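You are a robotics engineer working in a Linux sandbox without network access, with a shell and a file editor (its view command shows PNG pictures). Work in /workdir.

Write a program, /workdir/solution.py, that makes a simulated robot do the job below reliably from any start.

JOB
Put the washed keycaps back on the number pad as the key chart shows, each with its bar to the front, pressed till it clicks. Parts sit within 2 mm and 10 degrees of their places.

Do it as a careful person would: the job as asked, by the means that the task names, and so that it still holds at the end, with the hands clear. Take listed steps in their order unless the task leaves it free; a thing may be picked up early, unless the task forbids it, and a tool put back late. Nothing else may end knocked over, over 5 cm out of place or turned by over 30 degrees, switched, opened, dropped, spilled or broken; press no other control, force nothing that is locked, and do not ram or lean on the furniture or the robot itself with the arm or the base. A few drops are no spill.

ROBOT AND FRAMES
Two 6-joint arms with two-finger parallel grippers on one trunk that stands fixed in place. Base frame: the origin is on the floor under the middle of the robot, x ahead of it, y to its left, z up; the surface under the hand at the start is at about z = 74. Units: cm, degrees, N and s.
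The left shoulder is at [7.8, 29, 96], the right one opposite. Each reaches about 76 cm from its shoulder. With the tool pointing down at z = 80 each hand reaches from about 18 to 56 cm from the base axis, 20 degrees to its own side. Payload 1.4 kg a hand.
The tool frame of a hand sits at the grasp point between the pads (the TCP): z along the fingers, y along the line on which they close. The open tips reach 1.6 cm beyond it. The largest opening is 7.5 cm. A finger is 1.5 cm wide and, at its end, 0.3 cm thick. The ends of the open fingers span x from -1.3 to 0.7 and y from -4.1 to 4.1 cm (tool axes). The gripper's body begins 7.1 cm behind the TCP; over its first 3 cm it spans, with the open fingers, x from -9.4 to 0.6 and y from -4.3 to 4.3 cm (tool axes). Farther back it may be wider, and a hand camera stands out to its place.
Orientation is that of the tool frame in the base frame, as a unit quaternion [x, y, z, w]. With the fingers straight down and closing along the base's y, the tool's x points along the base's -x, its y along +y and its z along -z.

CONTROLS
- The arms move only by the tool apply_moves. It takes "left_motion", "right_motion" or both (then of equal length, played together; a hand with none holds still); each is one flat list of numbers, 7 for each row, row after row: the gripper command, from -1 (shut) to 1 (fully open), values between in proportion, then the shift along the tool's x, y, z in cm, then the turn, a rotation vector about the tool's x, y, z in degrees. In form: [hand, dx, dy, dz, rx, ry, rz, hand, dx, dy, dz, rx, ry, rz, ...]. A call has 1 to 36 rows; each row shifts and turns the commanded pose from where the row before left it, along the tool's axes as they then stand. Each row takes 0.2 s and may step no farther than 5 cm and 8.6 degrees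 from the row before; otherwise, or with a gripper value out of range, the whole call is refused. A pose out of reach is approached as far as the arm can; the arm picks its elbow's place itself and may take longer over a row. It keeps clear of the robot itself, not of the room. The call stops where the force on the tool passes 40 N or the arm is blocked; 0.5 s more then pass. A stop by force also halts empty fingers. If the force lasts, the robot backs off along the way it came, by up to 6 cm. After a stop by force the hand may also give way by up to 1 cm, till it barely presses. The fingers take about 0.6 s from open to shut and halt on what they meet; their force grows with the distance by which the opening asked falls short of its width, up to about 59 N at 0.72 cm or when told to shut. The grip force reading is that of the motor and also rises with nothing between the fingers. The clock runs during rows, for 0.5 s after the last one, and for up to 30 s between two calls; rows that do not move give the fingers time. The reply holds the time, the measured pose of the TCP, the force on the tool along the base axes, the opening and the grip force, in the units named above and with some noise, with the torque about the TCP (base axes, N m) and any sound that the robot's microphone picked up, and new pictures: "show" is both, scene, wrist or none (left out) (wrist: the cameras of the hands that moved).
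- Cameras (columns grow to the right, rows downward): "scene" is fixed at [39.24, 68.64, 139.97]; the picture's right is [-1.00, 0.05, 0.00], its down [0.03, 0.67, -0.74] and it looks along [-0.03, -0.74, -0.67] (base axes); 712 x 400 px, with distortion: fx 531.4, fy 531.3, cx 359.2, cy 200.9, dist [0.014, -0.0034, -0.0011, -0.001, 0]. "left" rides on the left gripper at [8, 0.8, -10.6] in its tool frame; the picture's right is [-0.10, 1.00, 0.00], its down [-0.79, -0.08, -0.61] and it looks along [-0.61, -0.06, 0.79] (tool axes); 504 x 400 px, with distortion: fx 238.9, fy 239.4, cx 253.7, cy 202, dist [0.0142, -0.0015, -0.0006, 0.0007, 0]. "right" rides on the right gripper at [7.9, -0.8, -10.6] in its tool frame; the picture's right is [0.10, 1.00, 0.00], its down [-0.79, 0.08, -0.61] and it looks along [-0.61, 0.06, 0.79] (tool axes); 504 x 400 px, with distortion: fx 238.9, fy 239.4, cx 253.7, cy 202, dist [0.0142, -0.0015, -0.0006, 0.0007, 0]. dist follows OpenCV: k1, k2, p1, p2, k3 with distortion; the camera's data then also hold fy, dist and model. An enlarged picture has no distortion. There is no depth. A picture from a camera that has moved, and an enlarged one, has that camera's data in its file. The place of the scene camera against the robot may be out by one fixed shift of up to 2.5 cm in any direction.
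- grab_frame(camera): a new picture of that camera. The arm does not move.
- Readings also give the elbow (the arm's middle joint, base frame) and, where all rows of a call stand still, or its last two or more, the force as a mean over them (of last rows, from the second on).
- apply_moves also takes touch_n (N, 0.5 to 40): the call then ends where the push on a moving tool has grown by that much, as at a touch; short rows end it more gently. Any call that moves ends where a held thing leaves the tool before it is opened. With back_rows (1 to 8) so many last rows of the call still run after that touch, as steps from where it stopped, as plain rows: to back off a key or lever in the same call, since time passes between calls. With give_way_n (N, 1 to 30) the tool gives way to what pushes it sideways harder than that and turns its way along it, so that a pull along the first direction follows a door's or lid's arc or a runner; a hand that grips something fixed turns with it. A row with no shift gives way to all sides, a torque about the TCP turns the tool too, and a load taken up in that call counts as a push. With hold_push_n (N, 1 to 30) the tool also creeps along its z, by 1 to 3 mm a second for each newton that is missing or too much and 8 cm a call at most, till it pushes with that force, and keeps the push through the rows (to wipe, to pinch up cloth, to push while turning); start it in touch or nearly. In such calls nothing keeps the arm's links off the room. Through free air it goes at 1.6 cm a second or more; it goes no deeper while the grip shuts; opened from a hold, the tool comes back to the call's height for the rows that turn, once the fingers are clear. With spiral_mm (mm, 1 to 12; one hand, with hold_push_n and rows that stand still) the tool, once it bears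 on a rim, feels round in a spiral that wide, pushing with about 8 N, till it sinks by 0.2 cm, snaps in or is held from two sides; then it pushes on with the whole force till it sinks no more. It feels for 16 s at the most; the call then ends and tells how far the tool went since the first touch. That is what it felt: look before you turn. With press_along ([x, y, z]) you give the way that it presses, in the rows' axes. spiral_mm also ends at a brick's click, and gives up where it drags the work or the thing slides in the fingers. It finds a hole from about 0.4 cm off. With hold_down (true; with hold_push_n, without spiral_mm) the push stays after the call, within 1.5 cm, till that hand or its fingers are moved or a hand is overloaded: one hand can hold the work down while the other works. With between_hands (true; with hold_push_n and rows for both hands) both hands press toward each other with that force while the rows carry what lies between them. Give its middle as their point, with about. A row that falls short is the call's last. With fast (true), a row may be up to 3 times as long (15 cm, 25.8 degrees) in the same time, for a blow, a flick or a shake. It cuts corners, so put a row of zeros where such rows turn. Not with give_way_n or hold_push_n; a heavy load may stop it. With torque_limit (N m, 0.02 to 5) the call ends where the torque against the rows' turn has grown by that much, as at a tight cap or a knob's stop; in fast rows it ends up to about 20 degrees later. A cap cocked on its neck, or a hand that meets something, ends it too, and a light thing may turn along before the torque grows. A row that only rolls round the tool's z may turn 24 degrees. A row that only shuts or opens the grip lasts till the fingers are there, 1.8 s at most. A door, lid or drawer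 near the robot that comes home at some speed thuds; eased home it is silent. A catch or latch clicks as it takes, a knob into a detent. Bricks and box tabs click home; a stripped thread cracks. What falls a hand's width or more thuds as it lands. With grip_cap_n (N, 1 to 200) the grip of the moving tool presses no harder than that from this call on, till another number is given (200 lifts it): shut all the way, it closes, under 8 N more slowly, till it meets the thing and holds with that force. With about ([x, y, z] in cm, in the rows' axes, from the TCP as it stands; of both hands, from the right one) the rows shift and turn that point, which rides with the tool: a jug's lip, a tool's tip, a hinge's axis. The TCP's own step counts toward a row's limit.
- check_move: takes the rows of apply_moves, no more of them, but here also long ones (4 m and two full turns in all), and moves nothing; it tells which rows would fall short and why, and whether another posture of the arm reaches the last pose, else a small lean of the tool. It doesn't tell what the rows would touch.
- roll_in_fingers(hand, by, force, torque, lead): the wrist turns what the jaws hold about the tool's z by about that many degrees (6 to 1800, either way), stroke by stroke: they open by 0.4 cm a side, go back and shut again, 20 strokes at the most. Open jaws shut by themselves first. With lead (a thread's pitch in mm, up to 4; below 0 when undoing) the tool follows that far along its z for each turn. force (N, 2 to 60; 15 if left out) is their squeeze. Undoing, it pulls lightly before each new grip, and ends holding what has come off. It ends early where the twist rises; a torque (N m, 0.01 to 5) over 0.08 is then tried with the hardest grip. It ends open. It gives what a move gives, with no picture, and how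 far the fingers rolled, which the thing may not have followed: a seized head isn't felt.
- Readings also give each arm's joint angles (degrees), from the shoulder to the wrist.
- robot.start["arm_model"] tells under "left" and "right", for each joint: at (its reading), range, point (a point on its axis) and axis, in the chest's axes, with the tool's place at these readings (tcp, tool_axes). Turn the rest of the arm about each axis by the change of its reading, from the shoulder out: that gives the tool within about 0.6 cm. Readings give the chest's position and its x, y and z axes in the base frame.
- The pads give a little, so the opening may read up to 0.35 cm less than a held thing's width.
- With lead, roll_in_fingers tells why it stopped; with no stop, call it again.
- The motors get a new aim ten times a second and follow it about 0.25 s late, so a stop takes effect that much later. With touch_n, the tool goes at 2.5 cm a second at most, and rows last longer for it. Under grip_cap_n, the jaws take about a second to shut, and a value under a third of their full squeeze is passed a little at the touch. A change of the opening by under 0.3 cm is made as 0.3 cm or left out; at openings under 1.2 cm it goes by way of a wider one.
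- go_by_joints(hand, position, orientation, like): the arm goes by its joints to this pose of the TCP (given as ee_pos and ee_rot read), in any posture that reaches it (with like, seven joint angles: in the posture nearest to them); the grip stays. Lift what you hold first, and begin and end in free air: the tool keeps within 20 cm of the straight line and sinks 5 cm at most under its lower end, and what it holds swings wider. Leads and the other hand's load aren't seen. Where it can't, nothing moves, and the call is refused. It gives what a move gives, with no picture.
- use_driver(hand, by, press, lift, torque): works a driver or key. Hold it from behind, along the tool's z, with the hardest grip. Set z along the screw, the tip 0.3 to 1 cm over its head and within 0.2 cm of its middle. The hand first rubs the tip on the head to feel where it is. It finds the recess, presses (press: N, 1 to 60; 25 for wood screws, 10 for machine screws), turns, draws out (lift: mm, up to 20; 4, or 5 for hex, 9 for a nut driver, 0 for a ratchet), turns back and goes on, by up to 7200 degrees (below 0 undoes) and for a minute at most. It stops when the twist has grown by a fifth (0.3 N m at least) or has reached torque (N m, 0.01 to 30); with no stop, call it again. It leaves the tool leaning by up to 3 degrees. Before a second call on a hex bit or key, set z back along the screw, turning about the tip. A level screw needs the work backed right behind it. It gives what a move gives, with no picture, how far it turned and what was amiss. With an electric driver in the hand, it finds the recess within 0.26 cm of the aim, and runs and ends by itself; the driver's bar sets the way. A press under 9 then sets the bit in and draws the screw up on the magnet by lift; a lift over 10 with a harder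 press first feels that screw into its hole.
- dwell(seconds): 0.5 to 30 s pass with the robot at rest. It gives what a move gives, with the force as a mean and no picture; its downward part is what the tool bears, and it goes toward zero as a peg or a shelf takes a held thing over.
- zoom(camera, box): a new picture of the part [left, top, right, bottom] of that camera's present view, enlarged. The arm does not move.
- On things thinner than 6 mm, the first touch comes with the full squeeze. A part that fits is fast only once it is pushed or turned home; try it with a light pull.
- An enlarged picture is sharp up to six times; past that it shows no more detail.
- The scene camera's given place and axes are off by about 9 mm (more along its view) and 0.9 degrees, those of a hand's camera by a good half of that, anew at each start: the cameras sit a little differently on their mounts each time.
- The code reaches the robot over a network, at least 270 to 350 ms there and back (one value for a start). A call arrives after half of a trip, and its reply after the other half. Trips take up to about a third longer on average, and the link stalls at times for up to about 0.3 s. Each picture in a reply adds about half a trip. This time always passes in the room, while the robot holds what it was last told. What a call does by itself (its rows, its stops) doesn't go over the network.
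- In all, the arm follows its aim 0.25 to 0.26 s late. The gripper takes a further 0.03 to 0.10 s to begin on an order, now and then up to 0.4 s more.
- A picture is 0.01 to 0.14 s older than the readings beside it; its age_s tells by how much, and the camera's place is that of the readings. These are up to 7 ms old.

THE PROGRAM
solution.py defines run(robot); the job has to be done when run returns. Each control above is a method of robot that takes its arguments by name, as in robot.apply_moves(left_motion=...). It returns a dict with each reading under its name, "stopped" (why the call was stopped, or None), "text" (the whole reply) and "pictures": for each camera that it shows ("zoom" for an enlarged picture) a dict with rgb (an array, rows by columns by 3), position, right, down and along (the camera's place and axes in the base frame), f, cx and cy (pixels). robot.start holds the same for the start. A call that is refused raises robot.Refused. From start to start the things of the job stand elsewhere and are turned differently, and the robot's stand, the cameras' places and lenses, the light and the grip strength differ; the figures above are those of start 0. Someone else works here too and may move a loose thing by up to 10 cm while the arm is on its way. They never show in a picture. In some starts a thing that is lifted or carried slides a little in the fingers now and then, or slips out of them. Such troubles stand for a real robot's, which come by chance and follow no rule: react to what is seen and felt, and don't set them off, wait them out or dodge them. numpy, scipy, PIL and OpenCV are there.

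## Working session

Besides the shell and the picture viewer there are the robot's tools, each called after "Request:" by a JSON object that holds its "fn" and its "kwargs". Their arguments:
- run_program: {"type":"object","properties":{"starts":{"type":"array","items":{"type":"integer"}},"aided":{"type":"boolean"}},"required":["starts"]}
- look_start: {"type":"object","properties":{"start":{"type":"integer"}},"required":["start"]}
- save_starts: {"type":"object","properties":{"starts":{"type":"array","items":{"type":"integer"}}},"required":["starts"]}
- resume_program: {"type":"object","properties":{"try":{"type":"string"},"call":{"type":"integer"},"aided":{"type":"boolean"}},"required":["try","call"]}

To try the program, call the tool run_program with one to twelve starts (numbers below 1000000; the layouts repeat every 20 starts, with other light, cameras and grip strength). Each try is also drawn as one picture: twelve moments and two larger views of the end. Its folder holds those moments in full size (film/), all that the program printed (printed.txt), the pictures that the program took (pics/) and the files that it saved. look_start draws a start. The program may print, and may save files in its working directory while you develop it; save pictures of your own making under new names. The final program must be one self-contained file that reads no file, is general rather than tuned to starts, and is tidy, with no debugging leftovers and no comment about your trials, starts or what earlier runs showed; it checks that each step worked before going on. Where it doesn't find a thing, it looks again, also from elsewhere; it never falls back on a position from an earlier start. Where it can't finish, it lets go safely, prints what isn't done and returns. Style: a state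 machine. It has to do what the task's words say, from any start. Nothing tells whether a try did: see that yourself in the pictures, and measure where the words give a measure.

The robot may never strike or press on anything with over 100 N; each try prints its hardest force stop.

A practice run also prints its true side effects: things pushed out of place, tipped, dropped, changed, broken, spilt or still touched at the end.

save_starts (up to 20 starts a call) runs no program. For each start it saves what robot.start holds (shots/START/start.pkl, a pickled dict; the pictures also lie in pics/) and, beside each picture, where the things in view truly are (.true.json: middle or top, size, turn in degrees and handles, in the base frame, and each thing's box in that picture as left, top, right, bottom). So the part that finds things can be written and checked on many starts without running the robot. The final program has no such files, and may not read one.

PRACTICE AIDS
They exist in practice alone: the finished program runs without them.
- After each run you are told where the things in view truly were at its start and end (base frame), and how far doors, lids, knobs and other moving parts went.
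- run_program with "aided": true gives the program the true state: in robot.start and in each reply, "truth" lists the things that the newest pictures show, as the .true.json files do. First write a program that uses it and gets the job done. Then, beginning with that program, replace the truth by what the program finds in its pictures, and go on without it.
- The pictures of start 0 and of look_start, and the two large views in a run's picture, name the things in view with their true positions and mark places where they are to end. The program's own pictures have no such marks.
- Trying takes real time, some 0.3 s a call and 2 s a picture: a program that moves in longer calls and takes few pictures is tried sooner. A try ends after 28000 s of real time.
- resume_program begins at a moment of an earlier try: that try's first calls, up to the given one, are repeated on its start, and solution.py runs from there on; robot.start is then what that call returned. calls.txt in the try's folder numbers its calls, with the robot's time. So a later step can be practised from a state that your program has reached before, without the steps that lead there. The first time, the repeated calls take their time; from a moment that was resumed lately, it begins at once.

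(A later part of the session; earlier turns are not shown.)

```bash
cd /workdir; cat src/00_head* src/10_geometry* src/20_shapes*
```

```text
"""Put the keycaps back on the number pad. Units: cm, degrees, N; poses are 4 x 4 matrices."""
from collections import Counter, namedtuple
from enum import Enum, auto
from functools import lru_cache
from itertools import product

import cv2
import numpy as np
from scipy.spatial.transform import Rotation


# ---------------------------------------------------------------- geometry

inv, norm = np.linalg.inv, np.linalg.norm
UP = np.array([0.0, 0.0, 1.0])


def turn(degrees):
    return Rotation.from_rotvec(np.radians(degrees)).as_matrix()


def turn_of(R):
    return np.degrees(Rotation.from_matrix(R).as_rotvec())


def pose(position=(0, 0, 0), R=np.eye(3)):
    T = np.eye(4)
    T[:3, :3], T[:3, 3] = R, position
    return T


def flat_pose(x, y, z, yaw):
    return pose([x, y, z], turn([0, 0, yaw]))


def yaw_of(T):
    return np.degrees(np.arctan2(T[1, 0] - T[0, 1], T[0, 0] + T[1, 1]))


def lean_of(T):
    return np.degrees(np.arccos(np.clip(T[2, 2], -1, 1)))


def wrap(degrees):
    return (degrees + 180) % 360 - 180


def twist(x):
    return pose(x[:3], turn(x[3:6]))


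def twist_of(T):
    return np.r_[T[:3, 3], turn_of(T[:3, :3])]


def apply(T, points):
    return np.asarray(points) @ T[:3, :3].T + T[:3, 3]


def shifted(T, step):
    return pose(T[:3, 3] + step, T[:3, :3])


def pointing(yaw, tilt):
    """Tool axes with the fingers down, leaning away from the camera by tilt, the whole turned by yaw."""
    return turn([0, 0, yaw]) @ turn([0, -tilt, 0]) @ np.diag([-1.0, 1.0, -1.0])


class Chain:
    """Closed-form kinematics of one arm: azimuth, shoulder, elbow, wrist pitch, wrist yaw, roll."""

    JOINTS = [0, 1, 3, 4, 5, 6]

    def __init__(self, start, hand):
        model = start['arm_model'][hand]
        origin, axes = np.array(start['chest position']), np.array(start['chest axes']).T
        point = np.array(model['point'])[self.JOINTS] @ axes.T + origin
        axis = np.array(model['axis'])[self.JOINTS] @ axes.T
        tool = pose(axes @ model['tcp'] + origin,
                    Rotation.from_matrix(axes @ np.array(model['tool_axes']).T).as_matrix())
        wrist = point[5] + axis[5] * ((point[4] - point[5]) @ axis[5])
        ahead = np.cross(axis[1], UP)
        side_view = np.array([[(p - point[0]) @ ahead, p[2]] for p in (*point[1:4], wrist)])
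        self.base, self.shoulder = point[0][:2], side_view[0]
        self.links = norm(np.diff(side_view, axis=0), axis=1)
        self.wrist = apply(inv(tool), wrist)
        self.signs = np.sign([axis[0][2], 1, 1, 1, axis[4] @ np.cross(tool[:3, 2], axis[1]), axis[5] @ tool[:3, 2]])
        self.zero = self.angles(tool) - self.signs * np.array(model['at'])[self.JOINTS]
        self.limits = np.sort(np.array(model['range'])[self.JOINTS] * self.signs[:, None] + self.zero[:, None])

    def angles(self, T):
        """Joint angles for one or many tool poses; NaN where the arm is too short."""
        R = T[..., :3, :3]
        w = T[..., :3, 3] + R @ self.wrist
        dx, dy = w[..., 0] - self.base[0], w[..., 1] - self.base[1]
        azimuth = np.arctan2(dy, dx)
        c, s = np.cos(azimuth)[..., None], np.sin(azimuth)[..., None]
        ahead, across = R[..., 0, :] * c + R[..., 1, :] * s, R[..., 1, :] * c - R[..., 0, :] * s
        yaw = np.arcsin(np.clip(across[..., 2], -1, 1))
        pitch = np.arctan2(ahead[..., 2], R[..., 2, 2]) % (2 * np.pi)
        roll = np.arctan2(across[..., 0], across[..., 1])
        upper, fore, hand = self.links
        r = np.hypot(dx, dy) - self.shoulder[0] - hand * np.sin(pitch)
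        h = w[..., 2] - self.shoulder[1] - hand * np.cos(pitch)
        bend = (r * r + h * h - upper ** 2 - fore ** 2) / (2 * upper * fore)
        elbow = np.arccos(np.where(np.abs(bend) <= 1, bend, np.nan))
        shoulder = np.arctan2(r, h) - np.arctan2(fore * np.sin(elbow), upper + fore * np.cos(elbow))
        return np.degrees(np.stack([azimuth, shoulder, elbow, pitch - shoulder - elbow, yaw, roll], -1))

    def tool(self, q):
        lean = np.cumsum(q[1:4])
        r = self.shoulder[0] + np.sin(np.radians(lean)) @ self.links
        h = self.shoulder[1] + np.cos(np.radians(lean)) @ self.links
        R = Rotation.from_euler('ZYX', [q[0], lean[2], -q[4]], degrees=True).as_matrix() @ turn([0, 0, q[5]])
        azimuth = np.radians(q[0])
        wrist = np.array([self.base[0] + r * np.cos(azimuth), self.base[1] + r * np.sin(azimuth), h])
        return pose(wrist - R @ self.wrist, R)

    def jacobian(self, q, point=(0, 0, 0)):
        """Shift of a point of the tool (cm) and turn (degrees) in base axes, for each degree of each joint."""
        T = self.tool(q)
        moved = [self.tool(q + 0.01 * e) for e in np.eye(6)]
        return np.array([np.r_[apply(U, point) - apply(T, point), turn_of(U[:3, :3] @ T[:3, :3].T)]
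                         for U in moved]).T / 0.01


# ---------------------------------------------------------------- what the things look like

# The key chart: column and row (from the back) of each cap's middle.
CHART = {'lock': (0, 0), 'slash': (1, 0), 'star': (2, 0), 'minus': (3, 0),
         'seven': (0, 1), 'eight': (1, 1), 'nine': (2, 1), 'plus': (3, 1.5),
         'four': (0, 2), 'five': (1, 2), 'six': (2, 2),
         'one': (0, 3), 'two': (1, 3), 'three': (2, 3), 'enter': (3, 3.5),
         'zero': (0.5, 4), 'dot': (2, 4)}
TEAL = ('lock', 'slash', 'star', 'minus', 'plus')
PITCH = 1.905
SPOT = {key: np.array([(c - 1.5) * PITCH, (2 - r) * PITCH, 0]) for key, (c, r) in CHART.items()}
EXTRA = {key: np.array([c % 1, r % 1]) * PITCH for key, (c, r) in CHART.items()}
CAP_FOOT, CAP_TOP, CAP_HEIGHT, PRINT_Z = 0.911, 0.701, 1.056, 1.125
PAD_HALF, PLATE_HALF = np.array([4.673, 5.625]), np.array([3.903, 4.854])
PLATE_Z, SLIDER_Z, STEM_Z = 1.255, 1.85, 2.21
RIM_Z, REST_Z, SEAT_Z = 1.85, 1.616, 1.5  # a cap's foot: on top of its stem, slipped over it, pressed home
TIP_Z = 1.6
NOTHING = np.zeros((0, 6, 4))

ANY, BRIGHT, DARK, RED, BLUE = range(5)
CHANNEL = np.array([[0, 0, 0], [0.5, 0.3, 0.2], [-0.5, -0.3, -0.2], [1, 0, 0], [-1, 0, 0.9]])


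def rectangle(half, z):
    return np.c_[np.array([[1, 1], [-1, 1], [-1, -1], [1, -1]]) * half, np.full(4, z)]


def rounded(half, radius, z):
    arc = np.radians(np.arange(4)[:, None] * 90 + np.arange(4) * 30).ravel()
    return np.repeat(rectangle(np.subtract(half, radius), z), 4, 0) + radius * np.c_[np.cos(arc), np.sin(arc), 0 * arc]


def edge_marks(line, kind, step, closed=True):
    """Marks along an outline that has its inside on the left: rows of point, direction and kind."""
    line = np.vstack([line, line[:1]]) if closed else np.asarray(line)
    sides = np.diff(line, axis=0)
    ends = np.r_[0, np.cumsum(norm(sides, axis=1))]
    count = max(2, int(ends[-1] / step))
    at = (np.arange(count) + 0.5) * ends[-1] / count
    i = np.searchsorted(ends, at) - 1
    along = sides[i] / norm(sides[i], axis=1)[:, None]
    return np.c_[line[i] + along * (at - ends[i])[:, None], along, np.full(count, kind)]


def moved_marks(T, marks):
    return np.c_[apply(T, marks[:, :3]), marks[:, 3:6] @ T[:3, :3].T, marks[:, 6]]


def frustum(half0, z0, half1, z1):
    """A tapered box as six bounding planes."""
    half0, half1 = np.broadcast_to(half0, 2), np.broadcast_to(half1, 2)
    sx, sy = (half0 - half1) / (z1 - z0)
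    return np.array([[1, 0, sx, -half0[0] - sx * z0], [-1, 0, sx, -half0[0] - sx * z0],
                     [0, 1, sy, -half0[1] - sy * z0], [0, -1, sy, -half0[1] - sy * z0],
                     [0, 0, 1, -z1], [0, 0, -1, z0]])


def finger_bodies(opening, margin=0.06):
    """The gripper's body and its fingers in the tool frame, as sets of bounding planes."""
    bodies = [frustum([6, 9], -12, [6, 9], -6.2) @ pose([5.2, 0, 0])]
    for side in (1, -1):
        for thick, flare in ((0.31, 0.2), (-0.3, 0.44)):
            bodies.append([[0, -side, 0, opening / 2 - margin],
                           [0, side, flare, -opening / 2 - thick - flare * TIP_Z - margin],
                           [1, 0, 0, -0.6 - margin], [-1, 0, 0.9, -0.54 - 0.9 * TIP_Z - margin],
                           [0, 0, 1, -TIP_Z - margin], [0, 0, -1, -9]])
    return np.array(bodies)


def finger_marks(opening):
    """The outlines of both fingertips as the hand's camera sees them, in the tool frame."""
    parts = [[(-0.4, 0, 1.55), (0.45, 0, 1.55)], [(0.53, 0.04, 1.55), (0.53, 0.08, 1.55)],
             [(0.56, 0.15, 1.59), (0.56, 0.24, 1.59)], [(0.54, 0.33, 1.45), (0.54, 0.72, -0.6)]]
    marks = []
    for side in (1, -1):
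        for part in parts:
            line = (np.array(part) + [0, opening / 2, 0]) * [1, side, 1]
            marks.append(edge_marks(line[::-side], DARK, 0.03 if abs(part[0][1] - 0.1) < 0.08 else 0.1, False))
    return np.vstack(marks)


def legend(key):
    """The outlines of a cap's print, bar included, in cm from the middle of its top."""
    outlines = [np.array(part.split(), float).reshape(-1, 2) / 250 for part in LEGENDS[key].split('|')]
    return outlines + [rectangle([0.3, 0.05], 0)[:, :2] - [0, 0.463]]


@lru_cache(None)
def legend_marks(key):
    kind = BRIGHT if key in TEAL else DARK
    return np.vstack([edge_marks(np.c_[line, np.full(len(line), PRINT_Z)], kind, 0.05) for line in legend(key)])


@lru_cache(None)
def cap_corners(key):
    foot, top = CAP_FOOT + EXTRA[key], CAP_TOP + EXTRA[key]
    return np.vstack([rounded(foot, 0.112, 0), rounded(top + 0.049, 0.156, 0.903), rounded(top, 0.107, CAP_HEIGHT)])


def cap_body(key, margin=0.06):
    return frustum(CAP_FOOT + EXTRA[key] + margin, -margin, CAP_TOP + EXTRA[key] + margin, CAP_HEIGHT + margin)


PAD_CORNERS = np.vstack([rounded(PAD_HALF, 0.19, 0), rounded(PAD_HALF, 0.19, 1.09), rounded(PAD_HALF - 0.136, 0.05, 1.226)])
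PLATE_MARKS = edge_marks(rectangle(PLATE_HALF, PLATE_Z), DARK, 0.15)
CROSS = np.vstack([np.array([[0.206, 0.071, STEM_Z], [0.071, 0.071, STEM_Z], [0.071, 0.206, STEM_Z]])
                   @ turn([0, 0, -90 * k]) for k in range(4)])
SWITCH_MARKS = np.vstack([edge_marks(rectangle([0.349, 0.269], SLIDER_Z), RED, 0.1), edge_marks(CROSS, RED, 0.137),
                          edge_marks(rectangle(0.522, SLIDER_Z - 0.01), BRIGHT, 0.26)])
SWITCH_BODIES = np.array([frustum(0.76, PLATE_Z - 0.1, 0.58, SLIDER_Z - 0.03), frustum(0.25, SLIDER_Z - 0.1, 0.25, STEM_Z - 0.01)])
```

```bash
cd /workdir; cat src/30_vision* src/35_find*
```

```text
# ---------------------------------------------------------------- pictures

class Picture:
    """An undistorted picture. Poses handed to its methods lead into the camera's frame."""

    def __init__(self, shot):
        self.f, self.centre = shot['f'], np.array([shot['cx'], shot['cy']])
        self.matrix = np.array([[self.f, 0, shot['cx']], [0, self.f, shot['cy']], [0, 0, 1]])
        rgb = np.ascontiguousarray(shot['rgb'])
        if shot.get('dist') is not None:
            lens = self.matrix.copy()
            lens[1, 1] = shot.get('fy', self.f)
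            rgb = cv2.undistort(rgb, lens, np.array(shot['dist'], float), None, self.matrix)
        self.rgb = rgb.astype(np.float32)
        self.size = np.array(rgb.shape[1::-1])
        axes = np.array([shot['right'], shot['down'], shot['along']]).T
        self.place = pose(shot['position'], Rotation.from_matrix(axes).as_matrix())

    def pixels(self, points):
        return points[..., :2] / np.maximum(points[..., 2:], 0.1) * self.f + self.centre

    def inside(self, uv, border=0):
        return np.all((uv >= border) & (uv <= self.size - 1 - border), -1)

    def on_plane(self, T, uv, z):
        """Where the pixels' rays meet the plane at height z of the frame T."""
        back = inv(T)
        rays = np.concatenate([(uv - self.centre) / self.f, np.ones(uv.shape[:-1] + (1,))], -1) @ back[:3, :3].T
        return back[:3, 3] + rays * (z - back[2, 3]) / np.minimum(rays[..., 2:], -1e-3)

    def colours(self, uv, image=None):
        uv = uv.astype(np.float32)
        return cv2.remap(self.rgb if image is None else image, uv[..., 0], uv[..., 1], cv2.INTER_CUBIC,
                         borderMode=cv2.BORDER_REPLICATE)

    def outline(self, T, corners, step):
        """Marks along the silhouette of a convex thing."""
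        uv = self.pixels(apply(T, corners)).astype(np.float32)
        return edge_marks(corners[cv2.convexHull(uv, clockwise=True, returnPoints=False)[:, 0]], ANY, step)

    def normals(self, T, marks):
        """The marks' pixels, and the directions in the picture that lead to their inner sides."""
        uv = self.pixels(apply(T, marks[:, :3]))
        along = self.pixels(apply(T, marks[:, :3] + 0.01 * marks[:, 3:6])) - uv
        return uv, along[:, ::-1] * [1, -1] / np.maximum(norm(along, axis=1), 1e-9)[:, None]

    def sees(self, T, points, bodies):
        """Which points lie in the picture and behind none of the bodies (given in the points' frame)."""
        seen = self.inside(self.pixels(apply(T, points)), 4)
        planes = np.asarray(bodies, np.float32).reshape(-1, 6, 4)
        here = planes[..., :3] @ points.T.astype(np.float32) + planes[..., 3:]
        change = (planes[..., :3] @ inv(T)[:3, 3] + planes[..., 3]).astype(np.float32)[..., None] - here
        cross = -here / np.where(change == 0, 1e-9, change)
        enters, leaves = np.where(change < 0, cross, 0).max(1), np.where(change >= 0, cross, 1).min(1)
        return seen & ~(np.maximum(enters, 0) + 1e-4 < np.minimum(leaves, 1)).any(0)

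    def visible(self, T, marks, bodies):
        return marks[self.sees(T, marks[:, :3], bodies)]

    def top_view(self, T, half, scale, bodies):
        """The plane z = 0 of the frame T seen from above: colours, what is in view, and the points."""
        x, y = (np.arange(-h * scale, h * scale + 0.5) / scale for h in np.broadcast_to(half, 2))
        points = np.dstack([*np.meshgrid(x, y), np.zeros((len(y), len(x)))])
        seen = self.sees(T, points.reshape(-1, 3), bodies @ T).reshape(points.shape[:2])
        excess = self.f / norm(T[:3, 3]) / scale
        smooth = cv2.GaussianBlur(self.rgb, (0, 0), 0.4 * excess) if excess > 1.5 else self.rgb
        return np.maximum(self.colours(self.pixels(apply(T, points)), smooth), 0), seen, points

    def edges(self, uv, normals, kinds, reach):
        """Offset along each normal to the best edge of its kind, its strength, and which side is the brighter."""
        at = np.arange(-reach - 2, reach + 2.01, 0.5)
        line = uv[:, None] + at[:, None] * normals[:, None]
        profile = sum(self.colours(line + (k * normals[:, ::-1] * [1, -1])[:, None]) for k in (-1, 0, 1)) / 3
        slope = profile[:, 4:] - profile[:, :-4] + profile[:, 3:-1] - profile[:, 1:-3]
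        s, at = contrast(slope, kinds), at[2:-2]
        peak = (s[:, 1:-1] >= s[:, :-2]) & (s[:, 1:-1] > s[:, 2:])
        rating = np.where(peak, s[:, 1:-1], 0) * np.exp(-0.5 * (at[1:-1] / (0.8 * reach)) ** 2)
        best, rows = rating.argmax(1) + 1, np.arange(len(uv))
        before, top, after = (s[rows, best + k] for k in (-1, 0, 1))
        fine = np.clip(0.5 * (before - after) / np.minimum(before - 2 * top + after, -1e-6), -1, 1)
        grey = profile.mean(2) + 10
        outer, inner = grey[rows, np.maximum(best - 2, 0)], grey[rows, np.minimum(best + 6, grey.shape[1] - 1)]
        return at[best] + 0.5 * fine, np.where(rating.max(1) > 0, top, 0), np.tanh(3 * (inner - outer) / (inner + outer))

    def slide(self, T, marks, reach):
        """The pose T shifted across the view by up to reach cm to where the marks suit the picture best."""
        if len(marks) < 10:
            return T
        depth = apply(T, marks[:, :3])[:, 2].mean()
        step = max(1, int(round(0.035 * self.f / depth)))
        smooth = cv2.GaussianBlur(np.log(self.rgb + 20), (0, 0), 0.6 * step + 0.3)
        gx, gy = (cv2.Sobel(smooth, -1, *d, scale=step / 4) for d in ((1, 0), (0, 1)))
        marks = marks[np.linspace(0, len(marks) - 1, min(len(marks), 260)).astype(int)]
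        uv, normals = self.normals(T, marks)
        count = int(reach * self.f / depth / step) + 1
        span = np.arange(-count, count + 1) * step
        score = np.zeros((len(span), len(span)))
        for (u, v), n, kind in zip(np.round(uv).astype(int), normals.astype(np.float32), marks[:, 6].astype(int)):
            window = np.ix_(np.clip(v + span, 0, self.size[1] - 1), np.clip(u + span, 0, self.size[0] - 1))
            slope = (gx[window] * n[0] + gy[window] * n[1]).reshape(1, -1, 3)
            score += np.clip(contrast(slope, np.array([kind])), -0.25, 0.25).reshape(score.shape) * (0.5 if kind == ANY else 1)
        row, column = np.unravel_index(score.argmax(), score.shape)
        return shifted(T, np.array([span[column], span[row], 0]) * depth / self.f)

    def fit(self, T, marks_at, prior, spread, reach=0.15):
        """Refine a pose on the picture's edges. Gives the pose, the share of marks met and the covariance."""
        weight = np.diag(1.0 / np.square(spread))
        share, hessian, marks = 0.0, weight, None
        for k, part in enumerate((1, 0.8, 0.6, 0.4, 0.25, 0, 0, 0)):
            if k in (0, 4):
                marks = marks_at(T)
            if len(marks) < 10:
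                return T, 0.0, inv(weight)
            uv, normals = self.normals(T, marks)
            X, kinds = apply(T, marks[:, :3]), marks[:, 6].astype(int)
            pixels = max(2.0, np.ceil(part * reach * self.f / X[:, 2].mean()))
            miss, strength, brighter = self.edges(uv, normals, kinds, pixels)
            pull = np.c_[normals, -(normals * X[:, :2]).sum(1) / X[:, 2]] * self.f / X[:, 2:] @ T[:3, :3]
            J = np.c_[pull, np.radians(np.cross(marks[:, :3], pull)), -brighter]
            sure = np.clip((strength - 4) / 16, 0, 1)
            step = np.zeros(7)
            for _ in range(3):
                w = sure / (1 + np.square((miss - J @ step) / max(0.6, pixels / 4))) ** 2 / 0.5 ** 2
                hessian = J.T @ (J * w[:, None]) + np.pad(weight, (0, 1)) + np.diag([0] * 6 + [20])
                step = np.linalg.solve(hessian, J.T @ (w * miss) + np.r_[weight @ twist_of(inv(T) @ prior), 0])
            T = T @ twist(step)
            met = (np.abs(miss - J @ step) < 1.0) & (strength > 6)
            share = met[kinds != ANY].mean() if np.sum(kinds != ANY) >= 10 else met.mean()
        return T, share, inv(hessian)[:6, :6]

    def match(self, guess, marks_at, spread, search):
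        """Slide and fit in turn for as long as that helps."""
        best = guess, 0.0, np.diag(np.square(spread))
        for reach in (search, 0.35, 0.35):
            fit = self.fit(self.slide(best[0], marks_at(best[0]), reach), marks_at, guess, spread)
            gain, best = fit[1] - best[1], max(best, fit, key=lambda fit: fit[1])
            if gain < 0.03 or best[1] > 0.92:
                break
        return best


def contrast(slope, kinds):
    """Edge strength from colour slopes (marks by steps by 3): signed by kind, or of any sign and hue."""
    grey = slope.mean(2)
    either = np.sqrt(grey ** 2 + 6 * np.square(slope - grey[..., None]).mean(2))
    return np.where((kinds == ANY)[:, None], either, np.einsum('nkc,nc->nk', slope, CHANNEL[kinds]))


def fit_cap(picture, key, guess, others, spread, search):
    """Fit a cap near a guess. others: bodies in the camera's frame that may hide parts of it."""
    def marks_at(T):
        marks = np.vstack([legend_marks(key), picture.outline(T, cap_corners(key), 0.06)])
        return picture.visible(T, marks, others @ T)
    return picture.match(guess, marks_at, spread, search)


def fit_pad(picture, guess, seated, others, spread, search):
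    """Fit the pad near a guess. seated: the caps on it, with their poses in its frame."""
    bare = [pose(SPOT[key]) for key in CHART if key not in seated]
    own = np.array([body @ inv(T) for T in bare for body in SWITCH_BODIES]
                   + [cap_body(key) @ inv(T) for key, T in seated.items()])
    tops = np.array([cap_body(key, -0.01) @ inv(T) for key, T in seated.items()]).reshape(-1, 6, 4)
    fixed = np.vstack([PLATE_MARKS] + [moved_marks(T, SWITCH_MARKS) for T in bare])
    prints = np.vstack([np.zeros((0, 7))] + [moved_marks(T, legend_marks(key)[::2]) for key, T in seated.items()])

    def marks_at(T):
        low = np.vstack([fixed, picture.outline(T, PAD_CORNERS, 0.2)])
        return np.vstack([picture.visible(T, low, np.vstack([own, others @ T])),
                          picture.visible(T, prints, np.vstack([tops, others @ T]))])
    return picture.match(guess, marks_at, spread, search)


# ---------------------------------------------------------------- finding things without a guess

PAD_SHARE, CAP_SHARE = 0.8, 0.7  # the share of a thing's edges that a sound fit meets
LIKENESS = 0.8  # the correlation that a print reaches with its own template


def peaks(score, radius, floor):
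    """Rows and columns of the local maxima above floor, best first."""
    size = 2 * int(radius) + 1
    disc = cv2.getStructuringElement(cv2.MORPH_ELLIPSE, (size, size))
    found = np.argwhere((score >= cv2.dilate(score, disc)) & (score > floor))
    return found[np.argsort(-score[tuple(found.T)])]


def mean_over(kernel, image, seen):
    """The mean of what is in view under a kernel, and the share of the kernel that is in view."""
    kernel, seen = np.float32(kernel / kernel.sum()), seen.astype(np.float32)
    share = cv2.filter2D(seen, -1, kernel, borderType=cv2.BORDER_CONSTANT)
    return cv2.filter2D(image * seen, -1, kernel, borderType=cv2.BORDER_CONSTANT) / np.maximum(share, 0.05), share


def pad_guesses(picture, camera, bodies):
    """Likely poses of the pad in the room: where a dark frame of its size lies on the lighter table."""
    area, scale = pose([50, 5, PAD_Z + 0.8]), 3
    colours, seen, points = picture.top_view(inv(camera) @ area, [28, 40], scale, bodies)
    red = np.log(colours[..., 0] + 10)
    grid = np.dstack(np.meshgrid(*[np.arange(-9 * scale, 9 * scale + 1) / scale] * 2))
    yaws, scores = np.arange(0, 180, 7.5), []
    for yaw in yaws:
        local = grid @ turn([0, 0, yaw])[:2, :2]
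        beyond = np.abs(local) - PAD_HALF
        rim, outside = np.abs(beyond.max(2) + 0.6) < 0.6, np.abs(beyond.max(2) - 0.9) < 0.7
        steps = []
        for axis, sign in ((0, 1), (0, -1), (1, 1), (1, -1)):
            side = (beyond.argmax(2) == axis) & (local[..., axis] * sign > 0)
            (inner, in_view), (outer, out_view) = (mean_over(part & side, red, seen) for part in (rim, outside))
            steps.append(np.clip(outer - inner, -0.5, 1.2) * np.clip(3 * np.minimum(in_view, out_view), 0, 1))
        scores.append(np.mean(steps, 0) + 0.5 * np.min(steps, 0))
    scores = np.array(scores)
    return [flat_pose(*apply(area, points[r, c])[:2], PAD_Z, yaws[scores[:, r, c].argmax()])
            for r, c in peaks(scores.max(0), 4 * scale, 0.25)]


def cap_guesses(picture, camera, bodies):
    """Likely places of caps in the room, best first: small patches that stand out from a plain surround."""
    area, scale = pose([48, 5, TABLE_Z + 0.6]), 5
    colours, seen, points = picture.top_view(inv(camera) @ area, [30, 50], scale, bodies)
    level = np.log(colours + 15)
    rounded_level = np.uint8(np.clip((level - 2.7) * 85, 0, 255))
    rounded_level[~seen] = np.median(rounded_level[seen], 0) if seen.any() else 0
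    change = level - (cv2.medianBlur(rounded_level, 6 * scale + 1) / 85 + 2.7)
    grey = change.mean(2, keepdims=True)
    odd = np.float32(np.sqrt(grey[..., 0] ** 2 + 6 * np.square(change - grey).mean(2)))
    radius = np.hypot(*np.meshgrid(*[np.arange(-4 * scale, 4 * scale + 1) / scale] * 2))
    middle, in_view = mean_over(np.exp(-0.5 * (radius / 0.7) ** 2), np.minimum(odd, 0.9), seen)
    busy, _ = mean_over((radius > 2.2) & (radius < 3.2), np.float32(odd > 0.12), seen)
    steps = np.round([turn([0, 0, yaw])[:2, 0] * 2.8 * scale for yaw in range(0, 180, 15)]).astype(int)
    ridge = np.max([np.minimum(np.roll(middle, step, (0, 1)), np.roll(middle, -step, (0, 1))) for step in steps], 0)
    rating = np.minimum(middle - 1.3 * ridge, 0.15) * (1 - busy) * (in_view > 0.8)
    found = [tuple(at) for at in peaks(middle * (in_view > 0.3), 2.2 * scale, 0.06) if rating[tuple(at)] > 0.03]
    return [apply(area, points[at]) for at in sorted(found, key=lambda at: -rating[at])]


def catch_pad(picture, guess, seated, others):
    """Fit the pad from a rough guess that may also be turned by quarter turns."""
    def marks_at(T):
        return picture.visible(T, edge_marks(rectangle(PAD_HALF - 0.03, 1.12), BLUE, 0.25), others @ T)

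    best = guess, 0.0, None
    for yaw in (0, 90, 20, -20):
        T = start = guess @ flat_pose(0, 0, 0, yaw)
        for reach in (2.0, 0.8, 0.3):
            T = picture.fit(T, marks_at, start, [2, 2, 2, 3, 3, 20], reach)[0]
        for half_turn in (0, 180):
            fit = fit_pad(picture, T @ flat_pose(0, 0, 0, half_turn), seated, others, [1, 1, 1, 4, 4, 4], 2.2)
            best = max(best, fit, key=lambda fit: fit[1])
        if best[1] > PAD_SHARE:
            break
    return best


PRINT_SCALE, PRINT_YAWS = 24, range(0, 360, 6)
PRINT_DISC = cv2.getStructuringElement(cv2.MORPH_ELLIPSE, (31, 31)) > 0


def standardised(rows):
    rows = rows - rows.mean(-1, keepdims=True)
    return rows / (norm(rows, axis=-1, keepdims=True) + 1e-3)


@lru_cache(None)
def print_templates(key):
    """The middle of a cap's top as top_view would show it, one row of pixels for each yaw."""
    size, rows = 4 * len(PRINT_DISC), []
    for yaw in PRINT_YAWS:
        outlines = [line @ turn([0, 0, -yaw])[:2, :2] * 4 * PRINT_SCALE + (size - 1) / 2 for line in legend(key)]
        ink = cv2.fillPoly(np.zeros((size, size), np.uint8), [np.int32(line * 16) for line in outlines], 255, cv2.LINE_AA, 4)
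        ink = cv2.resize(np.float32(ink), PRINT_DISC.shape, interpolation=cv2.INTER_AREA)
        rows.append(cv2.GaussianBlur(ink, (0, 0), 0.8)[PRINT_DISC])
    return standardised(np.array(rows)) * (1 if key in TEAL else -1)


def read_print(picture, camera, point, keys=CHART, reach=1.2):
    """Which cap stands upright near a point of the table: (likeness, key, pose in the room), best first."""
    plane = pose([*point[:2], TABLE_Z + PRINT_Z])
    colours, _, points = picture.top_view(inv(camera) @ plane, 0.625 + reach, PRINT_SCALE, NOTHING)
    grey = cv2.GaussianBlur(colours @ np.float32(CHANNEL[BRIGHT]), (0, 0), 0.5)
    patches = standardised(np.lib.stride_tricks.sliding_window_view(grey, PRINT_DISC.shape)[..., PRINT_DISC])
    results = []
    for key in keys:
        likeness = (patches.reshape(-1, patches.shape[2]) @ print_templates(key).T).reshape(*patches.shape[:2], -1)
        row, column, k = np.unravel_index(likeness.argmax(), likeness.shape)
        x, y, _ = apply(plane, points[row + len(PRINT_DISC) // 2, column + len(PRINT_DISC) // 2])
        results.append((likeness.max(), key, flat_pose(x, y, TABLE_Z, PRINT_YAWS[k])))
    return sorted(results, key=lambda result: -result[0])
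```

```bash
cd /workdir; cat src/40_arm* src/50_belief*
```

```text
# ---------------------------------------------------------------- the arms

TABLE_Z, PAD_Z = 74.0, 74.2
OPEN, GRIP_FORCE = 7.5, 30
STIFFNESS = np.radians([80, 80, 80, 10, 10, 10])  # N m for each degree that a joint is off its aim
FLEX = 1.1  # the links bend too
FRICTION = np.array([0.28, 1.0, 0.6, 0.55, 0.5, 0.45])  # degrees by which a moving joint trails its aim


class Arm:
    """One arm, steered in joint angles. q is what the motors read; q + offset is where the links are."""

    def __init__(self, robot, hand):
        self.robot, self.hand, self.side = robot, hand, 1 if hand == 'left' else -1
        self.chain = Chain(robot.start, hand)
        self.offset, self.lag = np.zeros(6), np.array([-FRICTION, FRICTION])
        self.read(robot.start)
        self.aim, self.grip, self.parked = self.q, OPEN, False
        self.wide = Picture(robot.start['pictures'][hand])
        self.given_mount = self.mount = inv(self.chain.tool(self.q)) @ self.wide.place

    def read(self, reply):
        R = Rotation.from_quat(reply[self.hand + '_ee_rot']).as_matrix()
        self.q = self.chain.angles(pose(reply[self.hand + '_ee_pos'], R))
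        self.opening, self.text = reply[self.hand + '_opening'], reply.get('text', '')

    @property
    def tool(self):
        return self.chain.tool(self.q + self.offset)

    @property
    def camera(self):
        return self.tool @ self.mount

    def joints(self, T):
        return self.chain.angles(T) - self.offset

    def room(self, T):
        """Degrees that one or many tool poses leave to the nearest joint limit or the stretched elbow."""
        q = self.joints(T)
        low, high = self.chain.limits.T
        spare = np.minimum(np.minimum(q - low, high - q).min(-1) * 3, q[..., 2] + min(self.offset[2], 0))
        return np.nan_to_num(spare, nan=-90)

    def between(self, a, b, step=4.8):
        """Joint aims from a to b, in steps that fit a row."""
        count = 1
        while True:
            aims = np.linspace(a, b, count + 1)
            tools = [self.chain.tool(q) for q in aims]
            moves = np.array([twist_of(inv(A) @ B) for A, B in zip(tools, tools[1:])])
            excess = max(norm(moves[:, :3], axis=1).max() / step, norm(moves[:, 3:], axis=1).max() / 8.4)
            if excess <= 1:
                return list(aims[1:])
            count = max(count + 1, int(count * excess))

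    def send(self, path):
        """Play joint aims as rows; a number among them is a new opening. True if nothing stopped the arm."""
        steps, last = [], self.aim
        for item in path:
            if np.ndim(item) == 0:
                self.grip, item = float(item), last
            steps += [(self.grip, q) for q in self.between(last, item)]
            last = item
        for first in range(0, len(steps), 36):
            rows = []
            for grip, q in steps[first:first + 36]:
                rows += [2 * grip / OPEN - 1, *twist_of(inv(self.chain.tool(self.aim)) @ self.chain.tool(q))]
                self.aim = q
            reply = self.robot.apply_moves(**{self.hand + '_motion': [float(x) for x in rows]},
                                           grip_cap_n=GRIP_FORCE, show='none')
            self.read(reply)
            dev_move(self, reply, steps)  # dev
            if reply['stopped']:
                self.aim = self.q
                return False
        return True

    def route(self, start, goal):
        """Joint aims between two postures on a way that sinks below neither of them."""
        aims = self.between(start, goal)
        heights = np.linspace(*(self.chain.tool(q + self.offset)[2, 3] for q in (start, goal)), len(aims) + 1)[1:]
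        for k, z in enumerate(heights):
            T = self.chain.tool(aims[k] + self.offset)
            T = shifted(T, UP * max(0, z - T[2, 3]))
            aims[k] = self.joints(T) if self.room(T) > 0 else aims[k]
        return self.between(start, aims[0])[:-1] + aims

    def lead(self, way):
        """How far the aim has to lie beyond the joints' goal when they move this way."""
        share = np.clip(0.5 + way, 0, 1)
        return self.lag[0] * (1 - share) + self.lag[1] * share

    def rise(self, z):
        """Joint aims that take the tool straight up to height z, or as far as it can go."""
        T = self.tool
        count = int(np.ceil(max(0, z - T[2, 3] - 0.1) / 1.2))
        poses = [shifted(T, UP * height) for height in np.linspace(0, z - T[2, 3], count + 1)[1:]]
        return [q + self.lead(q - self.q) for q in (self.joints(U) for U in poses if self.room(U) > 0)]

    def travel(self, T, z, before=()):
        """Go up to height z at least, over, and down to the tool pose T."""
        goal = self.joints(T)
        above = shifted(T, UP * max(0, z - T[2, 3]))
        up = self.rise(z)
        path = up + self.route(up[-1] if up else self.aim, self.joints(above) if self.room(above) > 0 else goal)
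        self.parked = False
        return self.send([*before, *path, goal + self.lead(goal - ([self.q] + path)[-2])])

    def pushing(self, q, force):
        """How far the aims have to lie beyond the joints for the fingertips to press straight down."""
        J = self.chain.jacobian(q + self.offset, [0, 0, TIP_Z])
        return FLEX * np.degrees(J[2] * -force / 100) / STIFFNESS

    def land(self, T, height, force=0):
        """Come straight down to T from that height, all joints' play taken up first, and bear on it lightly."""
        steps = np.array([self.joints(shifted(T, UP * h)) for h in np.linspace(height, 0, int(height / 0.45) + 2)])
        slope = (steps[-1] - steps[-2]) * (len(steps) - 1) / height
        way = np.where(slope > 0.1, 1, -1)
        back, lead = steps[0] - 0.4 * way + self.lead(-way), self.lead(way)
        path = self.rise(T[2, 3] + height - 0.4) + [back, back, *(steps + lead)]
        path += [path[-1] + self.pushing(steps[-1], force) * part for part in ((0.5, 1, 1) if force else (0,))]
        if not self.send(path):
            return False
        log('    landed', self.q - steps[-1], way)  # dev
        if not force:
            self.lag[(way + 1) // 2, range(6)] += 0.5 * np.clip(steps[-1] - self.q, -0.4, 0.4)
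        return True

    def press(self, q, force):
        """Press straight down from the posture q. True if it clicked."""
        extra = self.pushing(q, force)
        aim = q + extra + self.lead(extra)
        self.send(self.between(self.aim, aim, 2.0) + [aim])
        return 'snap' in self.text

    def park(self):
        if not self.parked:
            self.parked = self.travel(pose([26, 42 * self.side, 96], pointing(0, 0)), 86)

    def look(self, point=None, zoom=1.0):
        """A picture enlarged about a point of the room, or about a pixel of the wide view."""
        if point is None:
            point = self.wide.size / 2
        uv = point if len(point) == 2 else self.wide.pixels(apply(inv(self.camera), point))
        half = self.wide.size / zoom / 2
        uv = np.clip(uv, half, self.wide.size - half)
        box = [int(x) for x in np.round(np.r_[uv - half, uv + half])]
        shot = self.robot.zoom(camera=self.hand, box=box)['pictures']['zoom']
        picture = Picture(shot)
        self.q = self.chain.angles(picture.place @ inv(self.given_mount))
        dev_look(self, shot)  # dev
        return picture

    def fingers(self, margin=0.06):
        """The gripper as bodies in the camera's frame."""
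        return finger_bodies(self.opening, margin) @ self.mount

    def calibrate(self):
        """Find how the camera truly sits on the hand from its view of the open fingertips."""
        picture = self.look(self.tool[:3, 3], 2.4)
        marks, given = finger_marks(self.opening), inv(self.given_mount)
        starts = [picture.slide(shifted(given, [0, 0, depth]), marks, 1.2) for depth in (-1.2, -0.4, 0.4, 1.2)]
        fits = [picture.fit(T, lambda _: marks, given, [2, 2, 2, 0.3, 0.3, 0.3]) for T in starts]
        T, share, _ = max(fits, key=lambda fit: fit[1])
        log('mount', self.hand, twist_of(self.given_mount @ T), share)  # dev
        self.mount = inv(T)
        return share > 0.8


# ---------------------------------------------------------------- what is known

class Belief:
    """Where the things are, with a Kalman filter over both arms' joint offsets and the pad's x, y and yaw."""

    def __init__(self, arms):
        self.arms, self.postures = arms, {arm: arm.q for arm in arms}
        self.pad = flat_pose(50, 5, PAD_Z, 0)
        self.loose = {}  # poses in the room
        self.seated = {}  # poses in the pad's frame
        self.cov = np.diag(np.square([1.5, 3, 4, 4, 2, 2] * 2 + [20, 20, 180]))
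        for arm in arms:
            q = arm.chain.angles(pose([45, 10 * arm.side, 85], pointing(0, 10)))
            self.update(self.rows(arm, arm.chain.jacobian(q)[:3]), np.zeros(3), 0.7 ** 2 * np.eye(3))

    def rows(self, arm, by_joints, by_pad=0):
        """The filter's rows for a measurement by one arm, whose offsets drift as its posture changes."""
        own = 6 * self.arms.index(arm) + np.arange(6)
        self.cov[own, own] += 0.08 ** 2 + (0.004 * norm(arm.q - self.postures[arm])) ** 2
        self.postures[arm] = arm.q
        H = np.zeros((len(by_joints), 15))
        H[:, own], H[:, 12:] = by_joints, by_pad
        return H

    def update(self, H, miss, noise):
        gain = self.cov @ H.T @ inv(H @ self.cov @ H.T + noise)
        step = gain @ miss
        self.cov = self.cov - gain @ H @ self.cov
        for k, each in enumerate(self.arms):
            each.offset = each.offset + step[6 * k:6 * k + 6]
        self.pad = flat_pose(*self.pad[:2, 3] + step[12:14], PAD_Z, yaw_of(self.pad) + step[14])

    def compare(self, arm, T, cov, expected):
        """Joint Jacobian, miss and noise, in base axes, of a thing fitted at T in the arm's camera."""
        seen = arm.camera @ T
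        axes = np.kron(np.eye(2), seen[:3, :3])
        miss = np.r_[expected[:3, 3] - seen[:3, 3], turn_of(expected[:3, :3] @ seen[:3, :3].T)]
        noise = 4 * axes @ cov @ axes.T + np.diag(np.square([0.08, 0.08, 0.08, 0.4, 0.4, 0.4]))
        return arm.chain.jacobian(arm.q + arm.offset, (arm.mount @ T)[:3, 3]), miss, noise

    def saw_pad(self, arm, T, cov):
        """Take in a fit of the pad. Gives its pose as this arm now sees it."""
        own, seen = np.arange(12, 15), arm.camera @ T
        self.cov[own, own] += np.square([0.05, 0.05, 0.4])
        J, miss, noise = self.compare(arm, T, cov, self.pad)
        H = self.rows(arm, J, -np.eye(6)[:, [0, 1, 5]])
        if abs(miss[5]) > 10 or miss @ inv(H @ self.cov @ H.T + 4 * noise) @ miss > 30:
            log('    PAD MOVED', miss)  # dev
            self.pad = flat_pose(*seen[:2, 3], PAD_Z, yaw_of(seen))
            self.cov[own, own] += np.square([20, 20, 90])
            J, miss, noise = self.compare(arm, T, cov, self.pad)
        self.update(H, miss, noise)
        log('    pad miss', miss, 'offset', arm.offset)  # dev
        return arm.camera @ T

    def saw_cap(self, arm, key, T, cov):
        """Take in a fit of a cap that stands on the table. Gives its pose as this arm now sees it."""
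        seen = arm.camera @ T
        J, miss, noise = self.compare(arm, T, cov, flat_pose(*seen[:2, 3], TABLE_Z, yaw_of(seen)))
        self.update(self.rows(arm, J[2:5]), miss[2:5], noise[2:5, 2:5] + np.diag([0.01, 2, 2]))
        seen = arm.camera @ T
        self.loose[key] = flat_pose(*seen[:2, 3], TABLE_Z, yaw_of(seen))
        log('    cap', key, seen[:3, 3], round(yaw_of(seen)), 'miss', miss[2:5])  # dev
        return flat_pose(*seen[:3, 3], yaw_of(seen))

    def seat(self, key, z=REST_Z, pad=None):
        """The level pose of a cap over its switch."""
        pad = self.pad if pad is None else pad
        return flat_pose(*apply(pad, SPOT[key] + UP * z), yaw_of(pad))

    def clearance(self, points, but=None):
        """How far the nearest of the points (... by n by 3) stays from the pad and the loose caps."""
        boxes = [(self.pad, np.r_[PAD_HALF, SEAT_Z + PRINT_Z])]
        boxes += [(T, np.r_[CAP_FOOT + EXTRA[key], PRINT_Z]) for key, T in self.loose.items() if key != but]
        return np.min([(np.abs(apply(inv(T), points)) - half).max(-1).min(-1) for T, half in boxes], 0)
```

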